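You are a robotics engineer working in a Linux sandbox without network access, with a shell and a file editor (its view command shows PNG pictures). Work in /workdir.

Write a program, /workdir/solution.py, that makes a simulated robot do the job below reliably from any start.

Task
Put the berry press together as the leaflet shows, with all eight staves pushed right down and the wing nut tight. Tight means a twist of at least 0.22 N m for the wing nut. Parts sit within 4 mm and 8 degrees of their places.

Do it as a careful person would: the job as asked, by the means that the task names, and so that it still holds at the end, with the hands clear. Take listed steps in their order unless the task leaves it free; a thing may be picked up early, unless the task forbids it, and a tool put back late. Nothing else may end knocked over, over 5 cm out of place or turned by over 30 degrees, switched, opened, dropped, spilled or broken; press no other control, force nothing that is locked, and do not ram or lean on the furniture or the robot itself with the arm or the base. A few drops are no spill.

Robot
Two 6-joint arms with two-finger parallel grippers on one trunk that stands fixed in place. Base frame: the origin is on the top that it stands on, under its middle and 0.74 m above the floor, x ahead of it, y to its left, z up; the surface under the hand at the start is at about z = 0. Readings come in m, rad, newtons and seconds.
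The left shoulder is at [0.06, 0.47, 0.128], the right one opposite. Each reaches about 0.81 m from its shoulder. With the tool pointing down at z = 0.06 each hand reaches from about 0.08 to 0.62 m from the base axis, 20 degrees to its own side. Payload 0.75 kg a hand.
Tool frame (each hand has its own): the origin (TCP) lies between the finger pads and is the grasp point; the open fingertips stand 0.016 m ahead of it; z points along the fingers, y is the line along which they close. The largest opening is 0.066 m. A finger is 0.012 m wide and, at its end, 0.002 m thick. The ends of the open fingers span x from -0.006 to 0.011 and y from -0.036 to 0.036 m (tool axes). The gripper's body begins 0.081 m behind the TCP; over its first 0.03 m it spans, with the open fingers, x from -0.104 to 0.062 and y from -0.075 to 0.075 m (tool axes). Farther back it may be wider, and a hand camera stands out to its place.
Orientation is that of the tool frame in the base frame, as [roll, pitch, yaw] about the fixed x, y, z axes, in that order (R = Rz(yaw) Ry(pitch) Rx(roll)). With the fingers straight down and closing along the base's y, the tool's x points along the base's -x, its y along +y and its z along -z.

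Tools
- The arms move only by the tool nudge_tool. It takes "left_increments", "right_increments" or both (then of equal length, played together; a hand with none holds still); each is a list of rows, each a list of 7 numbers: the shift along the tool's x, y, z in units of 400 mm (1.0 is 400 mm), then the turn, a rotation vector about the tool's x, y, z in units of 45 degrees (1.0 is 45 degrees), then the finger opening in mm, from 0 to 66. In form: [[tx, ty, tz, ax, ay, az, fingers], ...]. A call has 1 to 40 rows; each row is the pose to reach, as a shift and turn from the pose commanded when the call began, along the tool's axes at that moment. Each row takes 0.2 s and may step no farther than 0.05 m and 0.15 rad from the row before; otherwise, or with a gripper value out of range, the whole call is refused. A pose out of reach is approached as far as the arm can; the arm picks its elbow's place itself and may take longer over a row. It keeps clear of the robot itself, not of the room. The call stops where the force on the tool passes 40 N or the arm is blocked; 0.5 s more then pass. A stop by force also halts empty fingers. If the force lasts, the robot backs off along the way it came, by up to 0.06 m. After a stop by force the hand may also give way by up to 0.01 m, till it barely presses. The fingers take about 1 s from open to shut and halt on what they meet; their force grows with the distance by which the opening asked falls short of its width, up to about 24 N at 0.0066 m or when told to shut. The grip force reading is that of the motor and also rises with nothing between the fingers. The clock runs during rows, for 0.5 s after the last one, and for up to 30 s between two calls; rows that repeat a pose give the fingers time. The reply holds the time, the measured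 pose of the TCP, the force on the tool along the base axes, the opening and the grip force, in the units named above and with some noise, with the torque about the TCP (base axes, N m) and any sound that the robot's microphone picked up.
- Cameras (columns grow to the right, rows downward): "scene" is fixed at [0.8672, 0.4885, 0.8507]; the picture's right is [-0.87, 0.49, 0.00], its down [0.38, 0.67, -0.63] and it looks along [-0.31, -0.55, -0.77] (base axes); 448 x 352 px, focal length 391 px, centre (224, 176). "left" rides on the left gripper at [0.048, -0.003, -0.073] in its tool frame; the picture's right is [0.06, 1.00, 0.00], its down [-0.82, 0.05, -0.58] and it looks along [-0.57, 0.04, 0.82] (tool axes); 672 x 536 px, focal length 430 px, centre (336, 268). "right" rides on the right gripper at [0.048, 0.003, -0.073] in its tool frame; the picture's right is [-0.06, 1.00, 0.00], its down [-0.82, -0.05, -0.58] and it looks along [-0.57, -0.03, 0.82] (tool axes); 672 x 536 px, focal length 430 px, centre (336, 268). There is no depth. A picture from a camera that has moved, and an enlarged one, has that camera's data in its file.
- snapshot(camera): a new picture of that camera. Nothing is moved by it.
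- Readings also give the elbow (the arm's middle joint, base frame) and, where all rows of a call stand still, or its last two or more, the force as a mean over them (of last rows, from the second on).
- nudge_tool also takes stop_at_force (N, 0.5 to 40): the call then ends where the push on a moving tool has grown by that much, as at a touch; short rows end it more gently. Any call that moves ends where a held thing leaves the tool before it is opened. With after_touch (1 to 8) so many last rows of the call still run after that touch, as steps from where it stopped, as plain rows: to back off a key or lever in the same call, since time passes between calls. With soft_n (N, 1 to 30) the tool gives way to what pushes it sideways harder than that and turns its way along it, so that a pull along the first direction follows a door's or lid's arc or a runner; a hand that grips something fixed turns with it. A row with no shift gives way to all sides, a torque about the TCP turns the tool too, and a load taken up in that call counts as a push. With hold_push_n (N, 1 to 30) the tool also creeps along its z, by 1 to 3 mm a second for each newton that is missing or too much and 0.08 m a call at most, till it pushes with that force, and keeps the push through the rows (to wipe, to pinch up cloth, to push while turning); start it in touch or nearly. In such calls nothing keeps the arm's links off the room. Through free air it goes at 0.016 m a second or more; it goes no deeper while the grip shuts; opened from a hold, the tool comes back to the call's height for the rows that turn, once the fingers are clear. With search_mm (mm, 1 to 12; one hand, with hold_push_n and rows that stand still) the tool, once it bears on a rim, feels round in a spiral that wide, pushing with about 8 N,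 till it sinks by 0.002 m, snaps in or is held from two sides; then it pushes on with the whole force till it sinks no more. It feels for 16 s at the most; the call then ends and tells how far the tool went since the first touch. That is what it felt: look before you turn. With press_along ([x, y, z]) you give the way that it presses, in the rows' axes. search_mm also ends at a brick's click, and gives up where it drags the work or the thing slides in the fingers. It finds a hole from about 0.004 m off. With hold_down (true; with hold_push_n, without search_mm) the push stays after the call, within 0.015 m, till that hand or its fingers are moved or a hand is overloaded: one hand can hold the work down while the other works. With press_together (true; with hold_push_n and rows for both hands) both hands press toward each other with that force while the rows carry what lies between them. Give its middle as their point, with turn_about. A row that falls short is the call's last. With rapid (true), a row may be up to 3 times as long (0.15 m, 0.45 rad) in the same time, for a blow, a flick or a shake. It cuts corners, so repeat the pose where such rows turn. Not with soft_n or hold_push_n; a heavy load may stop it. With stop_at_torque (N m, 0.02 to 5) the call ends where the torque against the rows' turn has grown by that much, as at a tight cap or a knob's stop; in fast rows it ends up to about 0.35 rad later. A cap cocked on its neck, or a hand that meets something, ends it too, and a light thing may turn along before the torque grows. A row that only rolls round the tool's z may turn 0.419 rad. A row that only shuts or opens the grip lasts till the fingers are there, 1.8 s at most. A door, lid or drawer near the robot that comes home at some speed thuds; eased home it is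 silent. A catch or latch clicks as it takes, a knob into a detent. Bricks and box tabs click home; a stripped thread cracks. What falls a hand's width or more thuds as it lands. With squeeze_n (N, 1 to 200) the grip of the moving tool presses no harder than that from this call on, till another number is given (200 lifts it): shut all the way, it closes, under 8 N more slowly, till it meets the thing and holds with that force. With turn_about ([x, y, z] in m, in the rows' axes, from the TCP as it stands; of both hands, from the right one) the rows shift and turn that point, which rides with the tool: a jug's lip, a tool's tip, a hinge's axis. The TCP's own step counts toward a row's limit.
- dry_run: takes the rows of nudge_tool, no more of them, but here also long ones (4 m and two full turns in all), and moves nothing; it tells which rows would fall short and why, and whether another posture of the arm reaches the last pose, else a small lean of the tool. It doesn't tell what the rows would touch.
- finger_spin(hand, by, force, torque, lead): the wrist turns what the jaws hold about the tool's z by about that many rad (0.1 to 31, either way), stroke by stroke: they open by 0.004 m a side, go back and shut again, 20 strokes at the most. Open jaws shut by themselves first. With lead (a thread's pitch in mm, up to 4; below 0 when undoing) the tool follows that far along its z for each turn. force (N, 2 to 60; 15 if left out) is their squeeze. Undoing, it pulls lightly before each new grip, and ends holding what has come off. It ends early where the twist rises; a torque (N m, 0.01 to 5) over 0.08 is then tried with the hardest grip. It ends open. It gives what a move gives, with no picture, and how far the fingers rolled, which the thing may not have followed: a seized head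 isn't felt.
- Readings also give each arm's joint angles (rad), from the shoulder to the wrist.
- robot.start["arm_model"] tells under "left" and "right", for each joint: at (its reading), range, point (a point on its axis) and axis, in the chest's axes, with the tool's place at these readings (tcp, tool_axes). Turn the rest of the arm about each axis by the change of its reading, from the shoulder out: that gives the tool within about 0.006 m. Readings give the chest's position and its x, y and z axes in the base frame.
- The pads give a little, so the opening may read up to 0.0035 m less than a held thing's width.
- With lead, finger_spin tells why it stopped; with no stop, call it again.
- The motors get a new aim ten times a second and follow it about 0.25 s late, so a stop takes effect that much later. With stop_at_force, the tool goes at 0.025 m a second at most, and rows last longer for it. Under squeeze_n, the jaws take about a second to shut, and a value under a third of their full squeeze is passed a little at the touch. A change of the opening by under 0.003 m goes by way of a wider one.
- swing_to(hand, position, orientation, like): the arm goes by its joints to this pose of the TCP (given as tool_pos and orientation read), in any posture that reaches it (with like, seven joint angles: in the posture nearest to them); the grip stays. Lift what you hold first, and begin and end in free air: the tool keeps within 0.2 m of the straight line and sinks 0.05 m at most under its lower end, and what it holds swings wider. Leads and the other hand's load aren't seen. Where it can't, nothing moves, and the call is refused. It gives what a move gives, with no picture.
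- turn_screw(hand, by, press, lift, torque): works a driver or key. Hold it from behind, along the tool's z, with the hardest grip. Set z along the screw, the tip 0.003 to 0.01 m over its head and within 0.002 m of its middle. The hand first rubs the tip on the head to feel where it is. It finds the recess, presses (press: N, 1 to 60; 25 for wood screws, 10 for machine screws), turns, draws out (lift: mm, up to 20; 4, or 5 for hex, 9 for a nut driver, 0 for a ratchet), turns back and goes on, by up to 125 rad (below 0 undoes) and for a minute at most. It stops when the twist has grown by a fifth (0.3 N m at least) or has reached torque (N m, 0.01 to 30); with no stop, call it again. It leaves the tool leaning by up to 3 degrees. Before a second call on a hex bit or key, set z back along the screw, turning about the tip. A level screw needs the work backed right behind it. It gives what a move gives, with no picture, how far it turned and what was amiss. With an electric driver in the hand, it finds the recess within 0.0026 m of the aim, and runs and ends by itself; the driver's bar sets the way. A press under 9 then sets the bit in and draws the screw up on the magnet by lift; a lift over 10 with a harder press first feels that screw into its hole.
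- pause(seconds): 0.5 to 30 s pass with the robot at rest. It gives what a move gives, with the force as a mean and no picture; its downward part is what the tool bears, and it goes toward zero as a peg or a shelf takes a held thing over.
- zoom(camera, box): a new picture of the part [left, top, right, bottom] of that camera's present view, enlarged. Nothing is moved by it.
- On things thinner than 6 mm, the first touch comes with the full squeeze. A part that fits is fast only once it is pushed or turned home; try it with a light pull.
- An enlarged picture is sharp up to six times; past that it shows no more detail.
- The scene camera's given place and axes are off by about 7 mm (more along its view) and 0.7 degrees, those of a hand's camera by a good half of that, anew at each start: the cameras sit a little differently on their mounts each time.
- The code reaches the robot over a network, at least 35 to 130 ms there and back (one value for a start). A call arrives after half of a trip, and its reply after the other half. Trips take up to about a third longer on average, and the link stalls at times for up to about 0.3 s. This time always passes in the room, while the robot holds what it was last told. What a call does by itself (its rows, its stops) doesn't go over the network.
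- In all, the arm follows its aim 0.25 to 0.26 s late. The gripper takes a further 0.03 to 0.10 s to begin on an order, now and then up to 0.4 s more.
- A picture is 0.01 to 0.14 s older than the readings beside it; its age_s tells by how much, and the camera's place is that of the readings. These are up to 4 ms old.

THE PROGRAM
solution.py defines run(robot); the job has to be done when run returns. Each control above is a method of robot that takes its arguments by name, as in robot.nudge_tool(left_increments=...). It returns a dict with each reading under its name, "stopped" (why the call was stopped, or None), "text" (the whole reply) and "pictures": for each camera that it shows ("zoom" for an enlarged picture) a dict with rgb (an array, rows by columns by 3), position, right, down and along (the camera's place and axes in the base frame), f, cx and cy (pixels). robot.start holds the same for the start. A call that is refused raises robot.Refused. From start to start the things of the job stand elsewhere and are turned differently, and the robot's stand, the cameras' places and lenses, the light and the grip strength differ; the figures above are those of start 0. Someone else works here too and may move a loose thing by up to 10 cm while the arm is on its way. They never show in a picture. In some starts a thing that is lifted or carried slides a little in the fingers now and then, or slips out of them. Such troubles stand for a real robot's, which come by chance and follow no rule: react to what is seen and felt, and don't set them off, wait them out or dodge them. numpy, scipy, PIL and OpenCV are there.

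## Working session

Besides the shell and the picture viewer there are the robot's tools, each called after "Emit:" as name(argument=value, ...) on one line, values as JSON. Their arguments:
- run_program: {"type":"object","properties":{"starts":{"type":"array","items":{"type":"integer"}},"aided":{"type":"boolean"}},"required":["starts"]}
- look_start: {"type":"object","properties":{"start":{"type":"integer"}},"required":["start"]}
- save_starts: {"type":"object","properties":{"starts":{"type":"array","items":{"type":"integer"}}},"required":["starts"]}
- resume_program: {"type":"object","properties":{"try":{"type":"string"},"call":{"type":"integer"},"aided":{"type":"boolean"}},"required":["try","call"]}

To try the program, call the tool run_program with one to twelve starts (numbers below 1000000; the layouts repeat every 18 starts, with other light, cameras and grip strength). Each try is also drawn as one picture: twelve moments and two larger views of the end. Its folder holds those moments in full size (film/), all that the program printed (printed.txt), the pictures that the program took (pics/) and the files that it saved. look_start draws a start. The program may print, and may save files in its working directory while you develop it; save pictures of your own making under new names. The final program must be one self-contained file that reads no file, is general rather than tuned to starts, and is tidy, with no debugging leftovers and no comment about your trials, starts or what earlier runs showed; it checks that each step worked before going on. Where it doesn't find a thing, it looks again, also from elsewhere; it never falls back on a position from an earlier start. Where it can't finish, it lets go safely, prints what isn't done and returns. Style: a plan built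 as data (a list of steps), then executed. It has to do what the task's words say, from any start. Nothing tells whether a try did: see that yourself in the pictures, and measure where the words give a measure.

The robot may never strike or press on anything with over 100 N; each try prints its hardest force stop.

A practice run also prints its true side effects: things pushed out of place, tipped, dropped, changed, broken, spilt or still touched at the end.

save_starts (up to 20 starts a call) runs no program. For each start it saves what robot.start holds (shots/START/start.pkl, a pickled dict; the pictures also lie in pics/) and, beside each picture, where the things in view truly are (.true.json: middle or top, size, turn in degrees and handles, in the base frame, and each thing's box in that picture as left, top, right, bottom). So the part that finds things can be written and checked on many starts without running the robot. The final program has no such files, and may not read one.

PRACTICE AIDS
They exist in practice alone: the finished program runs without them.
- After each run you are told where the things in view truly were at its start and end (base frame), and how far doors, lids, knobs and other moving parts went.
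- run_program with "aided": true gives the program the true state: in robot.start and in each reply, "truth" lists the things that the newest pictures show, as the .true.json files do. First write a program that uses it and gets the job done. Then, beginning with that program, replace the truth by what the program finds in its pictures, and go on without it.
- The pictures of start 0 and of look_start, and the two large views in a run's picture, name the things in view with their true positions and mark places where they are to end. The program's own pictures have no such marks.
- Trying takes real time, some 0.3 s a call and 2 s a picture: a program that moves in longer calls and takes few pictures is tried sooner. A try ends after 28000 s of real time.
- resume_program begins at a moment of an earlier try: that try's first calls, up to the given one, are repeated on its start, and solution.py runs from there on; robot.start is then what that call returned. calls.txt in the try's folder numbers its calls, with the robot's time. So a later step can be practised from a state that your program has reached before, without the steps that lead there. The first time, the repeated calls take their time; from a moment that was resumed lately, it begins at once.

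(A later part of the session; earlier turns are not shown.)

```bash
cd /workdir; ls; ls src my runs | head -120; wc -l src/*.py; cat my/build.sh; cat my/tail.py
```

```text
my
pics
runs
shots
solution.py
src
start0
my:
__pycache__
a.png
b.png
build.sh
cad.py
cal.pkl
cams.pkl
conf.json
dev.py
kin.py
leaf.png
mock.py
mont.py
scenes0.png
scenes1.png
t1.py
t10.py
t11.py
t12.py
t13.py
t14.py
t15.py
t16.py
t17.py
t18.py
t19.py
t2.py
t3.py
t4.py
t5.py
t6.py
t7.py
t8.py
t9.py
tail.py
top.py
vis.py

runs:
002_start1
003_start17
004_start17
005_start12
006_start12
007_start12
007_start15
008_start12
009_start0
009_start1
009_start2
009_start3
009_start4
009_start5
009_start6
009_start7
009_start8
010_start10
010_start11
010_start12
010_start13
010_start14
010_start15
010_start16
010_start17
010_start9
011_start16

src:
a_geometry.py
b_shapes.py
c_parts.py
d_vision.py
e_belief.py
f_finding.py
g_arm.py
h_world.py
i_grasps.py
j_handling.py
k_assembly.py
l_plan.py
   117 src/a_geometry.py
   119 src/b_shapes.py
   195 src/c_parts.py
   239 src/d_vision.py
    94 src/e_belief.py
   197 src/f_finding.py
   271 src/g_arm.py
   209 src/h_world.py
   140 src/i_grasps.py
   194 src/j_handling.py
   410 src/k_assembly.py
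    42 src/l_plan.py
  2227 total
#!/bin/bash
cd /workdir; cat src/*.py > solution.py
if [ "$1" != final ]; then cat my/tail.py >> solution.py; echo "$1" > my/conf.json; fi
OMP_NUM_THREADS=1 python3 -c "exec(open('solution.py').read())"


# ======== development harness (not part of the final program)
import copyreg, json, os, pickle, sys, time, traceback, types
np.set_printoptions(precision=2, suppress=True, linewidth=200)
_G = globals()
_S = dict(calls=0, n=0, log=None, robot=None, t=0, truth=None, step='')
def _L(*a): print('[%d %.0f]' % (_S['calls'], _S['t']), *a, file=_S['log'], flush=True)
class _Robot:
    def __init__(s, r): s.r, s.start, s.Refused = r, r.start, r.Refused
    def __getattr__(s, name):
        def f(**k):
            r = getattr(s.r, name)(**k); _S['calls'] += 1; _S['t'] = r.get('t', _S['t'])
            if r.get('truth') and r.get('pictures'): _S['truth'] = r['truth']
            opts = {a: b for a, b in k.items() if 'increments' not in a and name != 'swing_to'}
            if r.get('stopped') or (opts and name not in ('zoom', 'snapshot')): _L(name, opts, '|', r.get('stopped'), '|', [l for l in r['text'].split('\n') if not l.startswith(('left_', 'right_', 'chest', 't:'))])
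            elif 'sound' in r.get('text', '') or 'heard' in r.get('text', ''): _L('SOUND', [l for l in r['text'].split('\n') if 'sound' in l or 'heard' in l])
            return r
        return f
class _P(pickle.Pickler):
    def persistent_id(s, o):
        if isinstance(o, _Robot): return ('robot',)
        if isinstance(o, (Kind, Shape)):
            for n, v in _G.items():
                if v is o: return ('g', n)
                if isinstance(v, Kind) and v.shape is o: return ('shape', n)
        if isinstance(o, type) and _G.get(o.__name__) is o: return ('g', o.__name__)
class _U(pickle.Unpickler):
    def persistent_load(s, p): return _S['robot'] if p[0] == 'robot' else _G[p[1]] if p[0] == 'g' else _G[p[1]].shape
def _name(w, f):
    return f.kind.name.split()[-1] if isinstance(f, Thing) else 'board' if f is w.board else f.name if isinstance(f, Arm) else 'cam'
_observe = World.observe
def _obs(w, view, camera, frame, bodies, others, *a, **k):
    view.camera = camera.pose; rel0 = inv(camera.pose) @ frame.pose; P0 = frame.pose; cam0 = camera.pose
    H = w.doubt(camera, frame); sd = np.sqrt(np.diag(H @ w.belief.spread @ H.T)); got = []
    _fit = _G['fit']
    def spy(*a, **k): got.append(_fit(*a, **k)); return got[-1]
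    _G['fit'] = spy
    try: r = _observe(w, view, camera, frame, bodies, others, *a, **k)
    finally: _G['fit'] = _fit
    m = got[0]; _S['n'] += 1; cam = 'scene' if camera is w.scene else camera.parent.name
    _L('  see#%d %s>%s%s %s %.2f n%d' % (_S['n'], cam, _name(w, frame), '+%d' % (len(bodies) - 1) if len(bodies) > 1 else '', 'ok' if r else 'FAIL', m.score, m.count), (m.step[:3] / MM).round(1), (m.step[3:] / DEG).round(1), 'sd', (sd[:3] / MM).round(1))
    o = P0[:3, 3]; M = pose(o + m.step[:3], rot(m.step[3:])) @ pose(-o); placed = [(s, M @ T) for s, T in bodies]
    px = np.vstack([visible_edges(view, s, T, [*others, *placed[:i], *placed[i + 1:]])[1] for i, (s, T) in enumerate(placed)] + [view.project([o])])
    im = np.ascontiguousarray(view.rgb[..., ::-1]); a0 = np.zeros(2, int)
    if view.width > 700:
        a0 = np.clip(px.min(0) - 60, 0, None).astype(int); b0 = (px.max(0) + 60).astype(int); im = im[a0[1]:b0[1], a0[0]:b0[0]]
    if im.size:
        im = cv2.resize(im, None, fx=2, fy=2, interpolation=cv2.INTER_CUBIC)
        for p in px - a0: cv2.circle(im, tuple(np.clip(np.round(((p + .5) * 2 - .5) * 16), -1e6, 1e6).astype(int).tolist()), 13, (0, 255, 0) if r else (0, 0, 255), -1, cv2.LINE_AA, 4)
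        cv2.imwrite('see%d.jpg' % _S['n'], im, [1, 70])
    return r
World.observe = _obs
_follow = Arm.follow
def _fol(a, goals, *x, **k):
    r = _follow(a, goals, *x, **k)
    e = step_between(a.pose_at(goals[-1]), a.pose)
    _L('  %s %d rows at' % (a.name[0], len(goals)), (a.position / MM).round(0), 'err', (e[:3] / MM).round(1), '%.1f°' % (norm(e[3:]) / DEG), 'dq', ((a.q - goals[-1]) * 1e3).round(0), 'w%.1f' % (a.width / MM))
    return r
Arm.follow = _fol
_call = Arm.call
def _cal(a, *x, **k):
    r = _call(a, *x, **k)
    with open('wrench.txt', 'a') as f: print(a.side, int(a.in_step), *a.q, *a.command, *a.wrench, file=f)
    return r
Arm.call = _cal
def _trace(cls, names):
    for n in names:
        def wrapper(f, n):
            def g(s, *a, **k):
                _L(n, *[x.name if isinstance(x, Arm) else x.kind.name if hasattr(x, 'kind') else '' for x in a])
                return f(s, *a, **k)
            return g
        if hasattr(cls, n): setattr(cls, n, wrapper(getattr(cls, n), n))
_trace(Assembly, 'pick put_down relay search inspect shut_on let_go line_up enter is_seated fetch_stave recover'.split())
def run(robot):
    _S['robot'] = rb = _Robot(robot); _S['log'] = open('log.txt', 'w'); t0 = time.time()
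    conf = json.load(open('/workdir/my/conf.json')); plan = make_plan(); first = 0
    if robot.start['t'] > 0.5:
        job, first, seats, _S['calls'] = _U(open(conf['resume'], 'rb')).load()
        for s, old in zip(plan, seats):
            if s.arguments: s.arguments[0].__dict__.update({k: v for k, v in old[0].__dict__.items() if k in ('thing', 'tight')})
    else: job = Assembly(rb)
    _G['_job'] = job
    def save(k, tag=''): _P(open('ck%d%s.pkl' % (k, tag), 'wb')).dump((job, k, [s.arguments for s in plan], _S['calls']))
    _print = print
    def pr(*a, **k):
        if 'file' not in k: _L('PRINT', *a)
        _print(*a, **k)
    _G['print'] = pr
    try:
        for k in range(first, min(len(plan), conf.get('until', 99))):
            if k in conf.get('skip', []): continue
            _L('==== step', k, plan[k].name); save(k); _S['save'] = lambda tag, k=k: (save(k, tag), _L('saved', k, tag))
            if not carry_out(job, plan[k]): print('GAVE UP at', plan[k].name); break
        else: _L('==== end'); save(k + 1)
    except BaseException: print(traceback.format_exc()[-900:])
    for a in job.arms: _L(a.name, 'offsets', a.errors[:6] / DEG, a.errors[6:9] / MM, a.errors[9:11] / DEG, 'mount', step_between(a.mount, a.camera.local)[:3] / MM, 'trim', a.trim.ravel() * 1e3)
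    print('calls', _S['calls'], 'sim %.0f s real %.0f s cpu %.0f s' % (_S['t'], time.time() - t0, time.process_time()))
```

```bash
cd /workdir; cat src/a_*.py src/b_*.py src/c_*.py
```

```text
import itertools
from collections.abc import Callable
from dataclasses import dataclass, replace

import cv2
import numpy as np
from scipy.spatial import ConvexHull, KDTree
from scipy.spatial.transform import Rotation

cv2.setNumThreads(1)

MM = 0.001
DEG = np.pi / 180
EX, EY, EZ = np.eye(3)


class Trouble(Exception):
    """A step did not go as planned."""


# ---------------------------------------------------------------- poses (4 x 4 matrices)

def rot(vector):
    return cv2.Rodrigues(np.array(vector, float))[0]


def rotvec(matrix):
    if np.trace(matrix[:3, :3]) < 0:
        return Rotation.from_matrix(matrix[:3, :3]).as_rotvec()
    sine = np.array([matrix[2, 1] - matrix[1, 2], matrix[0, 2] - matrix[2, 0], matrix[1, 0] - matrix[0, 1]]) / 2
    return sine / np.sinc(np.arctan2(norm(sine), (np.trace(matrix[:3, :3]) - 1) / 2) / np.pi)


def pose(position=(0, 0, 0), axes=None):
    T = np.eye(4)
    T[:3, 3] = position
    if axes is not None:
        T[:3, :3] = axes[:3, :3]
    return T


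def shift(x=0.0, y=0.0, z=0.0):
    return pose((x, y, z))


def turn(axis, angle):
    return pose(axes=rot(np.asarray(axis, float) * angle))


def inv(T):
    return pose(-T[:3, :3].T @ T[:3, 3], T[:3, :3].T)


def apply(T, points):
    return np.asarray(points) @ T[:3, :3].T + T[:3, 3]


def nudged(T, step):
    """T shifted by step[:3] and turned about its own origin by step[3:], both in the outer frame's axes."""
    return pose(T[:3, 3] + step[:3], rot(step[3:]) @ T[:3, :3])


def step_between(A, B):
    """The step with nudged(A, step) == B."""
    return np.concatenate([B[:3, 3] - A[:3, 3], rotvec(B[:3, :3] @ A[:3, :3].T)])


def moved(T, offset):
    return pose(T[:3, 3] + offset, T)


def norm(v):
    return float(np.linalg.norm(v))


def unit(v):
    v = np.asarray(v, float)
    return v / np.maximum(np.linalg.norm(v, axis=-1, keepdims=True), 1e-12)


def skew(v):
    return np.array([[0, -v[2], v[1]], [v[2], 0, -v[0]], [-v[1], v[0], 0]])


def cross(a, b):
    return skew(a) @ b


def carry(origin, new_origin):
    """Turns a small step about one point into the same step about another."""
    matrix = np.eye(6)
    matrix[:3, 3:] = skew(origin - new_origin)
    return matrix


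def wrap(angle, period=2 * np.pi):
    return (angle + period / 2) % period - period / 2


def heading_of(v):
    return float(np.arctan2(v[1], v[0]))


def angle_between(a, b):
    return float(np.arccos(np.clip(unit(a) @ unit(b), -1, 1)))


def aligning(a, b):
    """The smallest rotation that takes direction a to direction b."""
    return rot(unit(cross(a, b)) * angle_between(a, b))


def spread_of(shifts, turns, axes=np.eye(3)):
    """The covariance of a step from standard deviations (m, rad) along the given axes."""
    root = np.zeros((6, 6))
    root[:3, :3], root[3:, 3:] = axes[:3, :3] * shifts, axes[:3, :3] * turns
    return root @ root.T


# ---------------------------------------------------------------- shapes

SHARP, OUTLINE, HOLLOW = 0, 1, 2


class Shape:
    """Points along a thing's edges, with the faces that meet there, and the convex solids it is made of."""

    def __init__(self, spacing=2 * MM):
        self.spacing = spacing
        self.rows, self.solids, self.pieces, self.mouths = [], [], [], ()

    def edge(self, a, b, face1, face2, kind=SHARP, T=np.eye(4)):
        a, b = apply(T, [a, b])
        count = max(1, round(norm(b - a) / self.spacing))
        rest = np.concatenate([unit(b - a), T[:3, :3] @ unit(face1), T[:3, :3] @ unit(face2), [kind]])
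        self.rows += [np.concatenate([a + (b - a) * (k + 0.5) / count, rest]) for k in range(count)]

    def loop(self, outline, z, up, hole=False, kind=SHARP, T=np.eye(4)):
        """The rim of a counter-clockwise outline on a face that looks up (1) or down (-1)."""
        for a, b in zip(outline, np.roll(outline, -1, 0)):
            side = np.array([b[1] - a[1], a[0] - b[0], 0]) * (-1 if hole else 1)
            self.edge([*a, z], [*b, z], up * EZ, side, kind, T)

    def hull(self, corners):
        self.solids.append(np.unique(ConvexHull(corners).equations.round(6), axis=0))
        self.pieces.append(np.asarray(corners))

    def solid(self, outline, low, high, T=np.eye(4)):
        self.hull(apply(T, [[*p, z] for z in (low, high) for p in outline]))

    def prism(self, outline, low, high, T=np.eye(4), smooth=False, rims=(True, True), uprights=True):
        self.solid(outline, low, high, T)
        for wanted, z, up in zip(rims, (low, high), (-1, 1)):
            if wanted:
                self.loop(outline, z, up, T=T)
        along = np.roll(outline, -1, 0) - outline
        sides = np.c_[along[:, 1], -along[:, 0], np.zeros(len(along))]
        for k, p in enumerate(outline if uprights else []):
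            self.edge([*p, low], [*p, high], sides[k - 1], sides[k], OUTLINE if smooth else SHARP, T)

    def cylinder(self, radius, low, high, rims=(True, True)):
        count = int(np.clip(2 * np.pi * radius / self.spacing, 24, 64))
        self.prism(circle(radius, count), low, high, smooth=True, rims=rims)

    def bore(self, radius, low, high):
        self.loop(circle(radius), low, -1, True)
        self.loop(circle(radius), high, 1, True)
        self.mouths = low, high

    def done(self):
        rows = np.array(self.rows).reshape(-1, 13)
        self.points, self.tangents, self.face1, self.face2 = (rows[:, k:k + 3] for k in (0, 3, 6, 9))
        self.kind = rows[:, 12]
        self.planes = np.vstack(self.solids)
        self.firsts = np.cumsum([0] + [len(planes) for planes in self.solids[:-1]])
        self.corners = np.vstack(self.pieces)
        self.corners = self.corners[ConvexHull(self.corners).vertices]
        skin = thinned(np.vstack([self.points, *map(skin_of, self.pieces)]), max(4 * MM, self.spacing))
        self.skin = np.vstack([self.corners, skin])
        self.low, self.high = self.corners.min(0), self.corners.max(0)
        self.middle = (self.low + self.high) / 2
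        self.radius = np.linalg.norm(self.corners - self.middle, axis=1).max()
        return self

    def facing(self, eye):
        """Which edge points an eye (in the shape's frame) would see if nothing were in between."""
        to_eye = unit(eye - self.points)
        a, b = (to_eye * self.face1).sum(1), (to_eye * self.face2).sum(1)
        return np.where(self.kind == SHARP, np.maximum(a, b) > 0.03,
                        np.where(self.kind == OUTLINE, a * b < 0, np.minimum(a, b) > 0.03))

    def hides(self, points, eye, grow=-0.3 * MM):
        """Which points the solids hide from the eye, all in the shape's frame."""
        depth = points @ self.planes[:, :3].T + self.planes[:, 3] - grow
        rate = self.planes[:, :3] @ eye + self.planes[:, 3] - grow - depth
        meet = -depth / np.where(np.abs(rate) < 1e-12, 1e-12, rate)
        enter = np.maximum.reduceat(np.where(rate <= -1e-12, meet, 0), self.firsts, 1)
        leave = np.minimum.reduceat(np.where(rate > -1e-12, meet, 1), self.firsts, 1)
        return (np.maximum(enter, 0) < np.minimum(leave, 1)).any(1)

    def distance(self, T, points, far=0.05):
        """About how far the nearest of the points lies from the shape at T, up to far."""
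        local = (points - T[:3, 3]) @ T[:3, :3]
        local = local[((local > self.low - far) & (local < self.high + far)).all(1)]
        if not len(local):
            return far
        heights = local @ self.planes[:, :3].T + self.planes[:, 3]
        return min(far, np.maximum.reduceat(heights, self.firsts, 1).min())


def skin_of(corners, spacing=6 * MM):
    """Points on the edges and across the faces of the corners' convex hull."""
    pairs = {tuple(sorted(pair)) for face in ConvexHull(corners).simplices for pair in itertools.combinations(face, 2)}
    return np.vstack([np.linspace(corners[a], corners[b], 2 + int(norm(corners[a] - corners[b]) / spacing))
                      for a, b in pairs])


def thinned(points, cell):
    return points[np.unique(np.round(points / cell), axis=0, return_index=True)[1]]


def circle(radius, count=24, start=0.0):
    angles = start + np.arange(count) * 2 * np.pi / count
    return radius * np.c_[np.cos(angles), np.sin(angles)]


def octagon(apothem):
    return circle(apothem / np.cos(np.pi / 8), 8, np.pi / 8)


def rectangle(x0, x1, y0, y1):
    return np.array([[x0, y0], [x1, y0], [x1, y1], [x0, y1]])


def centred(length, width):
    return rectangle(-length / 2, length / 2, -width / 2, width / 2)


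# ---------------------------------------------------------------- the parts, the board and the hand

BOARD_TOP = 14 * MM
BOARD_SIZE = np.array([329, 819]) * MM
PAN_FLOOR, PAN_RADIUS, SPINDLE_TOP = 27 * MM, 77 * MM, 171 * MM
SLOT_RADIUS = 50.7 * MM
FINGER_TIP = 16 * MM
PAD_MIDDLE = 3 * MM


def pan_shape():
    s = Shape(3 * MM)
    outer, inner, top, bottom = PAN_RADIUS, 73 * MM, 43 * MM, 24.5 * MM
    s.solid(circle(outer, 32), bottom, PAN_FLOOR)
    half = np.array([1, np.tan(np.pi / 24)])
    for k in range(1, 24):
        s.solid([r * half * [1, side] for r in (inner, outer - 0.6 * MM) for side in (-1, 1)], PAN_FLOOR, top,
                turn(EZ, (k - 6) * np.pi / 12))
    for a, b in itertools.pairwise(circle(1, 144, -np.pi / 2)[5:-4]):
        out = np.r_[a + b, 0]
        for r, z, faces, kind in ((outer, top, (EZ, out), SHARP), (inner, top, (EZ, -out), SHARP),
                                  (inner, PAN_FLOOR, (EZ, -out), HOLLOW), (outer, bottom, (-EZ, out), SHARP)):
            s.edge([*a * r, z], [*b * r, z], *faces, kind)
    for x in (-12.4, 10.4):
        s.prism(rectangle(x, x + 2, -100, -77) * MM, 23 * MM, 41 * MM)
    s.prism(rectangle(-10.4, 10.4, -100, -77) * MM, 23 * MM, PAN_FLOOR, uprights=False)
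    s.cylinder(5.9 * MM, PAN_FLOOR, SPINDLE_TOP)
    for k in range(4):
        s.prism(rectangle(62, 67, -9, 9) * MM, PAN_FLOOR, 37 * MM, turn(EZ, (k + 0.5) * np.pi / 2))
    return s.done()


def cage_shape():
    s = Shape(2.5 * MM)
    outer, inner = 59.7 * MM, 41.4 * MM
    half = np.array([1, np.tan(np.pi / 8)])
    for low, high in np.array([[-30, -18.5], [18.5, 30]]) * MM:
        for k in range(8):
            T = turn(EZ, k * np.pi / 4)
            s.solid([r * half * [1, side] for r in (inner, outer) for side in (-1, 1)], low, high, T)
            s.loop(rectangle(44.6, 56.8, -14.7, 14.7) * MM, high, 1, True, T=T)
        for z, up in ((low, -1), (high, 1)):
            s.loop(octagon(outer), z, up)
            s.loop(octagon(inner), z, up, True)
    for k in range(4):
        s.prism(rectangle(47, 60.7, -5, 5) * MM, -18.5 * MM, 18.5 * MM, turn(EZ, (k - 0.25) * np.pi / 2),
                rims=(False, False))
    for k in range(2):
        s.prism(rectangle(59.7, 82, -10.7, 10.7) * MM, 17.5 * MM, 30 * MM, turn(EZ, k * np.pi))
    return s.done()


def stave_shape():
    s = Shape()
    big, small, shoulder, end = centred(11, 28) * MM, centred(7, 24) * MM, 38 * MM, 40 * MM
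    s.hull([[*p, up * z] for outline, z in ((big, shoulder), (small, end)) for p in outline for up in (-1, 1)])
    sides = [-EY, EX, EY, -EX]
    for k in range(4):
        s.edge([*big[k], -shoulder], [*big[k], shoulder], sides[k - 1], sides[k])
        for up in (-1, 1):
            bevel = sides[k] + up * EZ
            s.edge([*big[k], up * shoulder], [*big[k - 3], up * shoulder], sides[k], bevel, OUTLINE)
            s.edge([*small[k], up * end], [*small[k - 3], up * end], up * EZ, bevel)
    return s.done()


def ring_shape(radius, height, bore):
    s = Shape()
    s.cylinder(radius, -height / 2, height / 2)
    s.bore(bore, -height / 2, height / 2)
    return s.done()


def plate_shape():
    s = Shape()
    s.cylinder(39 * MM, -17 * MM, -5 * MM)
    s.cylinder(16 * MM, -5 * MM, 17 * MM, rims=(False, True))
    s.loop(circle(16 * MM, 40), -5 * MM, 1, kind=HOLLOW)
    s.bore(7.6 * MM, -17 * MM, 17 * MM)
    return s.done()


def block_shape():
    s = Shape()
    s.prism(centred(72, 30) * MM, -8 * MM, 8 * MM)
    s.bore(7 * MM, -8 * MM, 8 * MM)
    return s.done()


def nut_shape():
    s = Shape(1.5 * MM)
    s.cylinder(13 * MM, -9 * MM, 9 * MM)
    s.bore(6.3 * MM, -9 * MM, 9 * MM)
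    wing = np.array([[11, -6], [26, -0.6], [29, 17.6], [21, 19], [11, 8.6]]) * MM
    for k in range(2):
        s.prism(wing, -3.25 * MM, 3.25 * MM, turn(EZ, k * np.pi) @ turn(EX, np.pi / 2))
    return s.done()


def press_shape():
    """The room that the finished press takes up, however it is turned."""
    s = Shape(8 * MM)
    for radius, low, high in ((84, 0, 88), (60, 88, 108), (40, 108, 160), (8, 160, 172)):
        s.solid(circle(radius * MM), low * MM, high * MM)
    return s.done()


def board_shape():
    s = Shape(10 * MM)
    s.prism(centred(*BOARD_SIZE), 0, BOARD_TOP)
    return s.done()


def leaflet_shape(width=0.419, length=0.302, lean=29 * DEG, foot=0.19):
    """The leaflet's frame lies under the middle of its lower edge, with x towards the board."""
    s = Shape(10 * MM)
    face = turn(EY, np.pi / 2 - lean)
    s.prism(rectangle(-length, 0, -width / 2, width / 2), -2 * MM, 0, face, rims=(False, True), uprights=False)
    for y in np.linspace(-width / 2, width / 2, 20)[:-1]:
        s.solid(rectangle(-length, 0, y, y + width / 19), -2 * MM, -1 * MM, face)
    s.solid(rectangle(-foot, 0, -width / 2, width / 2), 0, 2 * MM)
    return s.done()


def finger_shape(side):
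    """A finger at zero opening, in the tool's frame; side is the sign of its y."""
    def corner(back, front, outer):
        x = PAD_MIDDLE + (5.8 * MM + 0.205 * back if front else -5.8 * MM - 0.345 * back)
        return np.array([x, side * (min(1.2 * MM + 0.4 * back, 27 * MM) if outer else 0.087 * back), FINGER_TIP - back])

    s = Shape(1 * MM)
    for a, b in (((0, 1, 1), (40 * MM, 1, 1)), ((0, 0, 0), (40 * MM, 0, 0)), ((0, 1, 0), (0, 0, 0))):
        s.edge(corner(*a), corner(*b), EX, EX)
    s.hull([corner(back, front, outer) for back in (0, 65 * MM) for front in (0, 1) for outer in (0, 1)])
    s.solid(rectangle(-31, 30, side * 5, side * 28) * MM, -80 * MM, -49 * MM)
    return s.done()


def palm_shape():
    """The rail, the two cameras and the wrist, each somewhat larger than it is."""
    s = Shape(10 * MM)
    for outline, low, high in (((-36, 36, -78, 78), -116, -80), ((-108, -36, -27, 27), -145, -78),
                               ((36, 62, -17, 17), -111, -70), ((-45, 45, -40, 40), -225, -116)):
        s.solid(rectangle(*outline) * MM, low * MM, high * MM)
    return s.done()


def link_shape():
    s = Shape(15 * MM)
    s.solid(octagon(42 * MM), -0.03, 0.33)
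    return s.done()


PRESS, BOARD, LEAFLET, PALM, LINK = press_shape(), board_shape(), leaflet_shape(), palm_shape(), link_shape()
FINGERS = {side: finger_shape(side) for side in (-1, 1)}

UPRIGHT, FLIPPED = np.eye(4), turn(EX, np.pi)
X_UP, Y_UP = turn(EY, -np.pi / 2), turn(EX, np.pi / 2)


@dataclass(eq=False)
class Kind:
    name: str
    shape: Shape
    fold: int                 # it looks the same this many times in a turn about its z; 0 if it is round
    flips: bool               # it looks the same upside down
    rests: list               # the ways it can lie on a flat top, the wanted one first
    tint: tuple               # its colour against the board's (lightness, redness, yellowness), and the leeway in each
    leans: tuple = ()         # tilts at which it may lie on the board's edge
    twins: int = 1            # it looks much the same this many times within one fold

    def height(self, axes):
        """How high its origin is when it stands on a flat top, turned like this."""
        return -(self.shape.corners @ axes[2, :3]).min()

    def likes(self, round_fold=24):
        """The turns that leave it looking the same."""
        fold = self.fold or round_fold
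        return [turn(EZ, 2 * np.pi * k / fold) @ flip for flip in (UPRIGHT, FLIPPED)[:1 + self.flips]
                for k in range(fold)]


PAN = Kind("pan", pan_shape(), 1, False, [UPRIGHT], ((-0.7, 0.95, -0.3), (0.6, 0.35, 0.25)), twins=72)
CAGE = Kind("cage", cage_shape(), 2, False, [UPRIGHT], ((-0.2, -0.2, -0.35), (0.8, 0.2, 0.25)), (9 * DEG,), twins=4)
STAVE = Kind("stave", stave_shape(), 2, True, [X_UP, Y_UP], ((-0.25, 0.02, -0.14), (0.7, 0.13, 0.16)), (20 * DEG,))
TUBE = Kind("drain tube", ring_shape(13 * MM, 50 * MM, 8.2 * MM), 0, True, [UPRIGHT, X_UP],
            ((-0.1, -0.19, -0.4), (0.7, 0.13, 0.14)), (18 * DEG,))
PLATE = Kind("pressing plate", plate_shape(), 0, False, [UPRIGHT], ((-0.1, 0.04, 0.02), (0.6, 0.14, 0.18)), (14 * DEG,))
BLOCK = Kind("pressing block", block_shape(), 2, True, [UPRIGHT, Y_UP], ((-0.4, 0.22, -0.07), (0.7, 0.15, 0.17)),
             (15 * DEG, 29 * DEG))
COLLAR = Kind("thrust collar", ring_shape(17 * MM, 10 * MM, 7.8 * MM), 0, True, [UPRIGHT],
              ((-0.3, 0.0, 0.48), (0.8, 0.2, 0.25)), (30 * DEG, 50 * DEG))
NUT = Kind("wing nut", nut_shape(), 2, False, [UPRIGHT], ((-1.4, -0.21, -0.42), (0.7, 0.2, 0.2)))
```

```bash
cd /workdir; cat src/d_*.py src/e_*.py
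```

```text
# ---------------------------------------------------------------- fitting shapes to pictures

BINS = 12
EDGE_CONTRAST = 0.016


class View:
    """A picture, its camera's pose (x right, y down, z along) and maps of its edges."""

    def __init__(self, rgb, f, centre, camera, mask=None):
        self.rgb, self.f, self.centre, self.camera = rgb, f, np.asarray(centre, float), camera
        self.height, self.width = rgb.shape[:2]
        self.mask = np.zeros(rgb.shape[:2], bool) if mask is None else mask
        self.slopes, self.maps = None, {}

    @staticmethod
    def of(picture):
        axes = np.c_[picture["right"], picture["down"], picture["along"]]
        camera = pose(picture["position"], Rotation.from_matrix(axes).as_matrix())
        return View(np.asarray(picture["rgb"]), picture["f"], [picture["cx"] - 0.5, picture["cy"] - 0.5], camera)

    def part(self, pixels, border, shrink=1):
        """The part of the picture round some pixels, or None if there is next to nothing of it."""
        size = [self.width, self.height]
        low = np.clip(np.floor(pixels.min(0) - border), 0, size).astype(int)
        count = (np.clip(np.ceil(pixels.max(0) + border), 0, size).astype(int) - low) // shrink
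        if count.min() < 12:
            return None
        window = np.s_[low[1]:low[1] + count[1] * shrink, low[0]:low[0] + count[0] * shrink]
        rgb = cv2.resize(self.rgb[window], count.tolist(), interpolation=cv2.INTER_AREA)
        mask = self.mask[window].reshape(count[1], shrink, count[0], shrink).any((1, 3))
        return View(rgb, self.f / shrink, (self.centre - low + 0.5) / shrink - 0.5, self.camera, mask)

    @property
    def eye(self):
        return self.camera[:3, 3]

    def project(self, points):
        local = (np.asarray(points) - self.eye) @ self.camera[:3, :3]
        return self.centre + self.f * local[..., :2] / np.maximum(local[..., 2:], 5e-3)

    def on_level(self, pixels, z):
        xy = (np.asarray(pixels, float) - self.centre) / self.f
        rays = np.concatenate([xy, np.ones(xy.shape[:-1] + (1,))], -1) @ self.camera[:3, :3].T
        return self.eye + rays * (z - self.eye[2]) / np.minimum(rays[..., 2:], -1e-3)

    def shows(self, pixels, border=3):
        u, v = np.round(pixels).astype(int).T
        inside = (u >= border) & (v >= border) & (u < self.width - border) & (v < self.height - border)
        return inside & ~self.mask[np.clip(v, 0, self.height - 1), np.clip(u, 0, self.width - 1)]

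    def pixel_rates(self, points):
        """How the pixels of points change as the points move: n x 2 x 3."""
        axes = self.camera[:3, :3]
        local = (points - self.eye) @ axes
        z = local[:, 2, None, None]
        return self.f / z * (axes.T[:2] - local[:, :2, None] / z * axes.T[2])

    def gradients(self):
        """Each colour's slopes along the rows and columns, as shares of its brightness nearby."""
        if self.slopes is None:
            colour = cv2.GaussianBlur(self.rgb.astype(np.float32), (0, 0), 0.9)
            gain = 0.125 / (cv2.blur(colour, (21, 21)) + 30) * ~self.mask[..., None]
            self.slopes = cv2.Sobel(colour, cv2.CV_32F, 1, 0) * gain, cv2.Sobel(colour, cv2.CV_32F, 0, 1) * gain
        return self.slopes

    def edge_maps(self, blur):
        """For each direction, how much each pixel lies near an edge of that direction (0 to 255)."""
        if 0 not in self.maps:
            gx, gy = self.gradients()
            xx, yy, xy = (np.einsum("ijk,ijk->ij", a, b) / 3 for a, b in ((gx, gx), (gy, gy), (gx, gy)))
            size = np.sqrt(xx + yy)
            across = 0.5 * np.arctan2(2 * xy, xx - yy)
            v, u = np.indices(size.shape, np.float32)
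            du, dv = np.cos(across), np.sin(across)
            beside = [cv2.remap(size, u + s * du, v + s * dv, cv2.INTER_LINEAR) for s in (-1, 1)]
            ridge = size >= np.maximum(*beside)
            strength = 255 * size[ridge] ** 2 / (size[ridge] ** 2 + EDGE_CONTRAST ** 2)
            off = wrap(across[ridge] - np.arange(BINS)[:, None] * np.pi / BINS, np.pi)
            self.maps[0] = np.zeros((BINS, *size.shape), np.uint8)
            self.maps[0][:, ridge] = strength * np.exp(-0.5 * (off / 0.22) ** 2)
        if blur not in self.maps:
            disc = cv2.getStructuringElement(cv2.MORPH_ELLIPSE, (2 * (blur // 2) + 1,) * 2)
            self.maps[blur] = np.array([cv2.GaussianBlur(cv2.dilate(m, disc), (0, 0), 0.5 + 0.4 * blur)
                                        for m in self.maps[0]])
        return self.maps[blur]

    def edges_across(self, pixels, normals, reach):
        """Along each normal, the offset and strength of the edge that best continues it."""
        steps = np.arange(-reach - 1, reach + 1.01, 0.5, dtype=np.float32)
        u, v = (pixels[:, :, None] + normals[:, :, None] * steps).astype(np.float32).transpose(1, 0, 2)
        gx, gy = (cv2.remap(g, u, v, cv2.INTER_LINEAR) for g in self.gradients())
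        nx, ny = normals[:, 0, None, None], normals[:, 1, None, None]
        size = np.sqrt(((gx * nx + gy * ny) ** 2).mean(2))
        slant = np.sqrt(((gx * ny - gy * nx) ** 2).mean(2))
        left, mid, right = size[:, :-2], size[:, 1:-1], size[:, 2:]
        peak = (mid >= left) & (mid > right) & (slant[:, 1:-1] < 0.6 * mid)
        strength = peak * mid ** 2 / (mid ** 2 + EDGE_CONTRAST ** 2)
        best = np.argmax(strength * np.exp(-0.5 * (steps[1:-1] / (0.6 * reach)) ** 2), 1)
        rows = np.arange(len(best))
        a, b, c = left[rows, best], mid[rows, best], right[rows, best]
        fine = np.clip(0.5 * (a - c) / np.minimum(a - 2 * b + c, -1e-9), -1, 1)
        return steps[1:-1][best] + 0.5 * fine, strength[rows, best]


def unhidden(points, eye, others):
    """Which points none of the other bodies [(shape, pose)] hides from the eye."""
    keep = np.ones(len(points), bool)
    rays = unit(points - eye)
    for shape, T in others:
        middle = apply(T, shape.middle) - eye
        near = keep & (middle @ middle - (rays @ middle) ** 2 < shape.radius ** 2)
        if near.any():
            back = inv(T)
            keep[near] = ~shape.hides(apply(back, points[near]), apply(back, eye))
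    return keep


def visible_edges(view, shape, T, others=(), most=700, clipped=True):
    """Edge points of a shape at T that the view shows: positions, pixels, pixel normals and pixel rates."""
    chosen = np.flatnonzero(shape.facing(apply(inv(T), view.eye)))
    if len(chosen) > most:
        chosen = chosen[np.linspace(0, len(chosen) - 1, most).astype(int)]
    points = apply(T, shape.points[chosen])
    keep = (points - view.eye) @ view.camera[:3, 2] > 0.02
    if clipped:
        keep &= view.shows(view.project(points))
    keep[keep] = unhidden(points[keep], view.eye, [(shape, T), *others])
    chosen, points = chosen[keep], points[keep]
    rates = view.pixel_rates(points)
    along = np.einsum("nij,nj->ni", rates, shape.tangents[chosen] @ T[:3, :3].T)
    keep = np.linalg.norm(along, axis=1) > 0.25 * np.linalg.norm(rates, axis=(1, 2)) / np.sqrt(2)
    normals = unit(along[:, ::-1] * [-1, 1])
    return points[keep], view.project(points[keep]), normals[keep], rates[keep]


def direction_bins(normals):
    return np.round(np.arctan2(normals[:, 1], normals[:, 0]) / np.pi * BINS).astype(int) % BINS


def gather(view, bodies, step, origin, others):
    """Visible edge points of bodies that make a step about origin: pixels, normals and rates by the step."""
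    motion = pose(origin + step[:3], rot(step[3:])) @ pose(-origin)
    placed = [(shape, motion @ T) for shape, T in bodies]
    found = [visible_edges(view, shape, T, [*others, *placed[:k], *placed[k + 1:]])
             for k, (shape, T) in enumerate(placed)]
    points, pixels, normals, rates = (np.concatenate(part) for part in zip(*found))
    return pixels, normals, np.concatenate([rates, np.cross((points - origin - step[:3])[:, None], rates)], 2)


def search(view, pixels, normals, rates, count=2500):
    """A random search, from coarse to fine, for steps that lay edge points on the picture's edges.

    The rates are by a step of unit spread, and so are the steps that it returns.
    """
    random = np.random.default_rng(1)
    keep = random.permutation(len(pixels))[:260]
    pixels, bins, rates = pixels[keep].astype(np.float32) + 0.5, direction_bins(normals[keep]), rates[keep]
    stiffness = np.einsum("nia,nib->ab", rates, rates) / len(rates)
    flat = rates.reshape(-1, 6).T.astype(np.float32)

    def merit(tries, blur):
        u, v = (pixels + (tries.astype(np.float32) @ flat).reshape(len(tries), -1, 2)).transpose(2, 0, 1)
        u, v = np.clip(u, 0, view.width - 1).astype(np.int32), np.clip(v, 0, view.height - 1).astype(np.int32)
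        return view.edge_maps(blur)[bins, v, u].mean(1) / (255 if blur > 1 else 128) - 0.004 * (tries ** 2).sum(1)

    def distinct(tries, merits, apart, most):
        kept = []
        for k in np.argsort(-merits)[:300]:
            gaps = tries[kept] - tries[k]
            if np.all(np.einsum("na,ab,nb->n", gaps, stiffness, gaps) > apart ** 2):
                kept.append(k)
                if len(kept) == most:
                    break
        return tries[kept]

    width = np.sqrt(np.trace(stiffness))
    blurs = [b for b in (12, 6, 3, 1) if b <= max(3, width / 2)]
    tries = np.vstack([np.zeros(6), random.normal(size=(int(min(count, 60 * width ** 1.5)), 6))])
    for blur, most in zip(blurs, (24, 16, 10, 6)[-len(blurs):]):
        jitter = np.linalg.cholesky(np.linalg.inv(np.eye(6) * 2 + stiffness / (0.6 * blur + 0.5) ** 2))
        tries = distinct(tries, merit(tries, blur), blur, most)
        for scale in (1.5, 1.0, 0.6):
            more = tries[:, None] + random.normal(size=(len(tries), 50, 6)) @ jitter.T * scale
            more[:, 0] = tries
            merits = merit(more.reshape(-1, 6), blur).reshape(len(tries), -1)
            tries = more[np.arange(len(tries)), merits.argmax(1)]
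    return distinct(tries, merit(tries, 1), 1.5, 3 if width > 4 else 1)


@dataclass
class Fit:
    step: np.ndarray          # what the bodies have to move by
    spread: np.ndarray        # the covariance of that step
    score: float = 0.0        # how well their edges then lie on the picture's, from 0 to 1
    count: int = 0            # how many edge points are in view


def score_of(normals, strengths, gaps):
    """The share of edge points that lie on edges of the picture, with the worst direction counting half."""
    hits = strengths * np.exp(-0.5 * (gaps / 1.2) ** 2)
    every = normals.T @ normals + 2 * np.eye(2)
    matched = normals.T @ (normals * hits[:, None]) + 2 * hits.mean() * np.eye(2)
    return float(hits.mean() + np.linalg.eigvals(np.linalg.solve(every, matched)).real.min()) / 2


def polish(view, bodies, origin, spread, step, others):
    """Least squares on the distances between the bodies' edges and the picture's."""
    prior = np.linalg.inv(spread)
    for reach in (4, 3, 2, 2):
        pixels, normals, rates = gather(view, bodies, step, origin, others)
        if len(pixels) < 12:
            return Fit(step, spread)
        gaps, strengths = view.edges_across(pixels, normals, reach)
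        rows = np.einsum("ni,nia->na", normals, rates)
        change = np.zeros(6)
        for _ in range(4):
            left = gaps - rows @ change
            weights = strengths / (1 + (left / (0.35 * reach)) ** 2) ** 2 * min(0.5, 60 / len(gaps))
            information = rows.T @ (rows * weights[:, None])
            change = np.linalg.solve(information + prior, rows.T @ (weights * gaps) - prior @ step)
        step = np.concatenate([step[:3] + change[:3], rotvec(rot(change[3:]) @ rot(step[3:]))])
    return Fit(step, np.linalg.inv(information + prior), score_of(normals, strengths, left), len(gaps))


def fit(view, bodies, origin, spread, others=()):
    """Moves bodies [(shape, pose)] as one, within the spread of a step about origin, to match the view."""
    root = np.linalg.cholesky(spread)
    pixels, normals, rates = gather(view, bodies, np.zeros(6), origin, others)
    if len(pixels) < 12:
        return Fit(np.zeros(6), spread)
    rates = rates @ root
    near = view.part(pixels, 25 + 3 * np.sqrt((rates ** 2).sum(2).max()))
    steps = search(near, pixels + near.centre - view.centre, normals, rates) @ root.T
    fits = [polish(near, bodies, origin, spread, step, others) for step in steps]
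    most = max(f.count for f in fits) + 1
    return max(fits, key=lambda f: f.score * (f.count / most) ** 0.3 - 0.003 * f.step @ np.linalg.solve(spread, f.step))


# ---------------------------------------------------------------- what is known, and how well

class Belief:
    """One Kalman filter over the errors of the arms, the cameras and the things."""

    def __init__(self):
        self.spread, self.members = np.zeros((0, 0)), []

    def add(self, member, spread):
        start = len(self.spread)
        self.spread = np.pad(self.spread, (0, len(spread)))
        self.spread[start:, start:] = spread
        self.members.append(member)
        return slice(start, len(self.spread))

    def blank(self):
        return np.zeros((6, len(self.spread)))

    def redefine(self, span, rates, noise):
        """The errors in span become rates @ errors, plus new noise."""
        mixed = rates @ self.spread
        self.spread[span], self.spread[:, span] = mixed, mixed.T
        self.spread[span, span] = mixed @ rates.T + noise

    def absorb(self, rates, before, step, after):
        """Takes in that rates @ errors, with the spread before, turned out as step with the spread after."""
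        gain = np.linalg.solve(before, rates @ self.spread).T
        self.spread -= gain @ (before - after) @ gain.T
        self.spread = (self.spread + self.spread.T) / 2
        change = gain @ step
        for member in self.members:
            member.correct(change[member.span])

    def measure(self, rates, value, deviations):
        before = rates @ self.spread @ rates.T + np.diag(np.square(deviations))
        self.absorb(rates, before, value, 0 * before)


class Frame:
    """A pose that is known roughly, in the base frame or riding on a parent."""

    def __init__(self, belief, parent, local, spread):
        self.belief, self.parent, self.local = belief, parent, local
        self.span = belief.add(self, spread)

    def correct(self, change):
        self.local = nudged(self.local, change)

    @property
    def pose(self):
        return self.local if self.parent is None else self.parent.pose @ self.local

    @property
    def position(self):
        return self.pose[:3, 3]

    def parent_axes(self):
        return np.eye(6) if self.parent is None else np.kron(np.eye(2), self.parent.pose[:3, :3])

    def rates_on(self, parent):
        """How a point here would move with the belief's errors if it rode on parent."""
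        return self.belief.blank() if parent is None else carry(parent.pose[:3, 3], self.position) @ parent.rates()

    def rates(self):
        rates = self.rates_on(self.parent)
        rates[:, self.span] += self.parent_axes()
        return rates

    def put(self, T, spread, parent=None):
        """Forgets the old pose: it is at T, with that spread (base axes) against the parent."""
        self.parent, self.local = parent, T if parent is None else inv(parent.pose) @ T
        self.belief.redefine(self.span, self.belief.blank(), 0)
        self.loosen(spread)

    def attach(self, parent):
        T, rates = self.pose, self.rates() - self.rates_on(parent)
        self.parent, self.local = parent, T if parent is None else inv(parent.pose) @ T
        self.belief.redefine(self.span, self.parent_axes().T @ rates, 0)

    def loosen(self, spread):
        self.belief.spread[self.span, self.span] += self.parent_axes().T @ spread @ self.parent_axes()


class Thing(Frame):
    def __init__(self, belief, kind):
        super().__init__(belief, None, np.eye(4), np.zeros((6, 6)))
        self.kind, self.shape = kind, kind.shape
        self.seen = self.found = self.fitted = False

    @property
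    def body(self):
        return self.shape, self.pose
```

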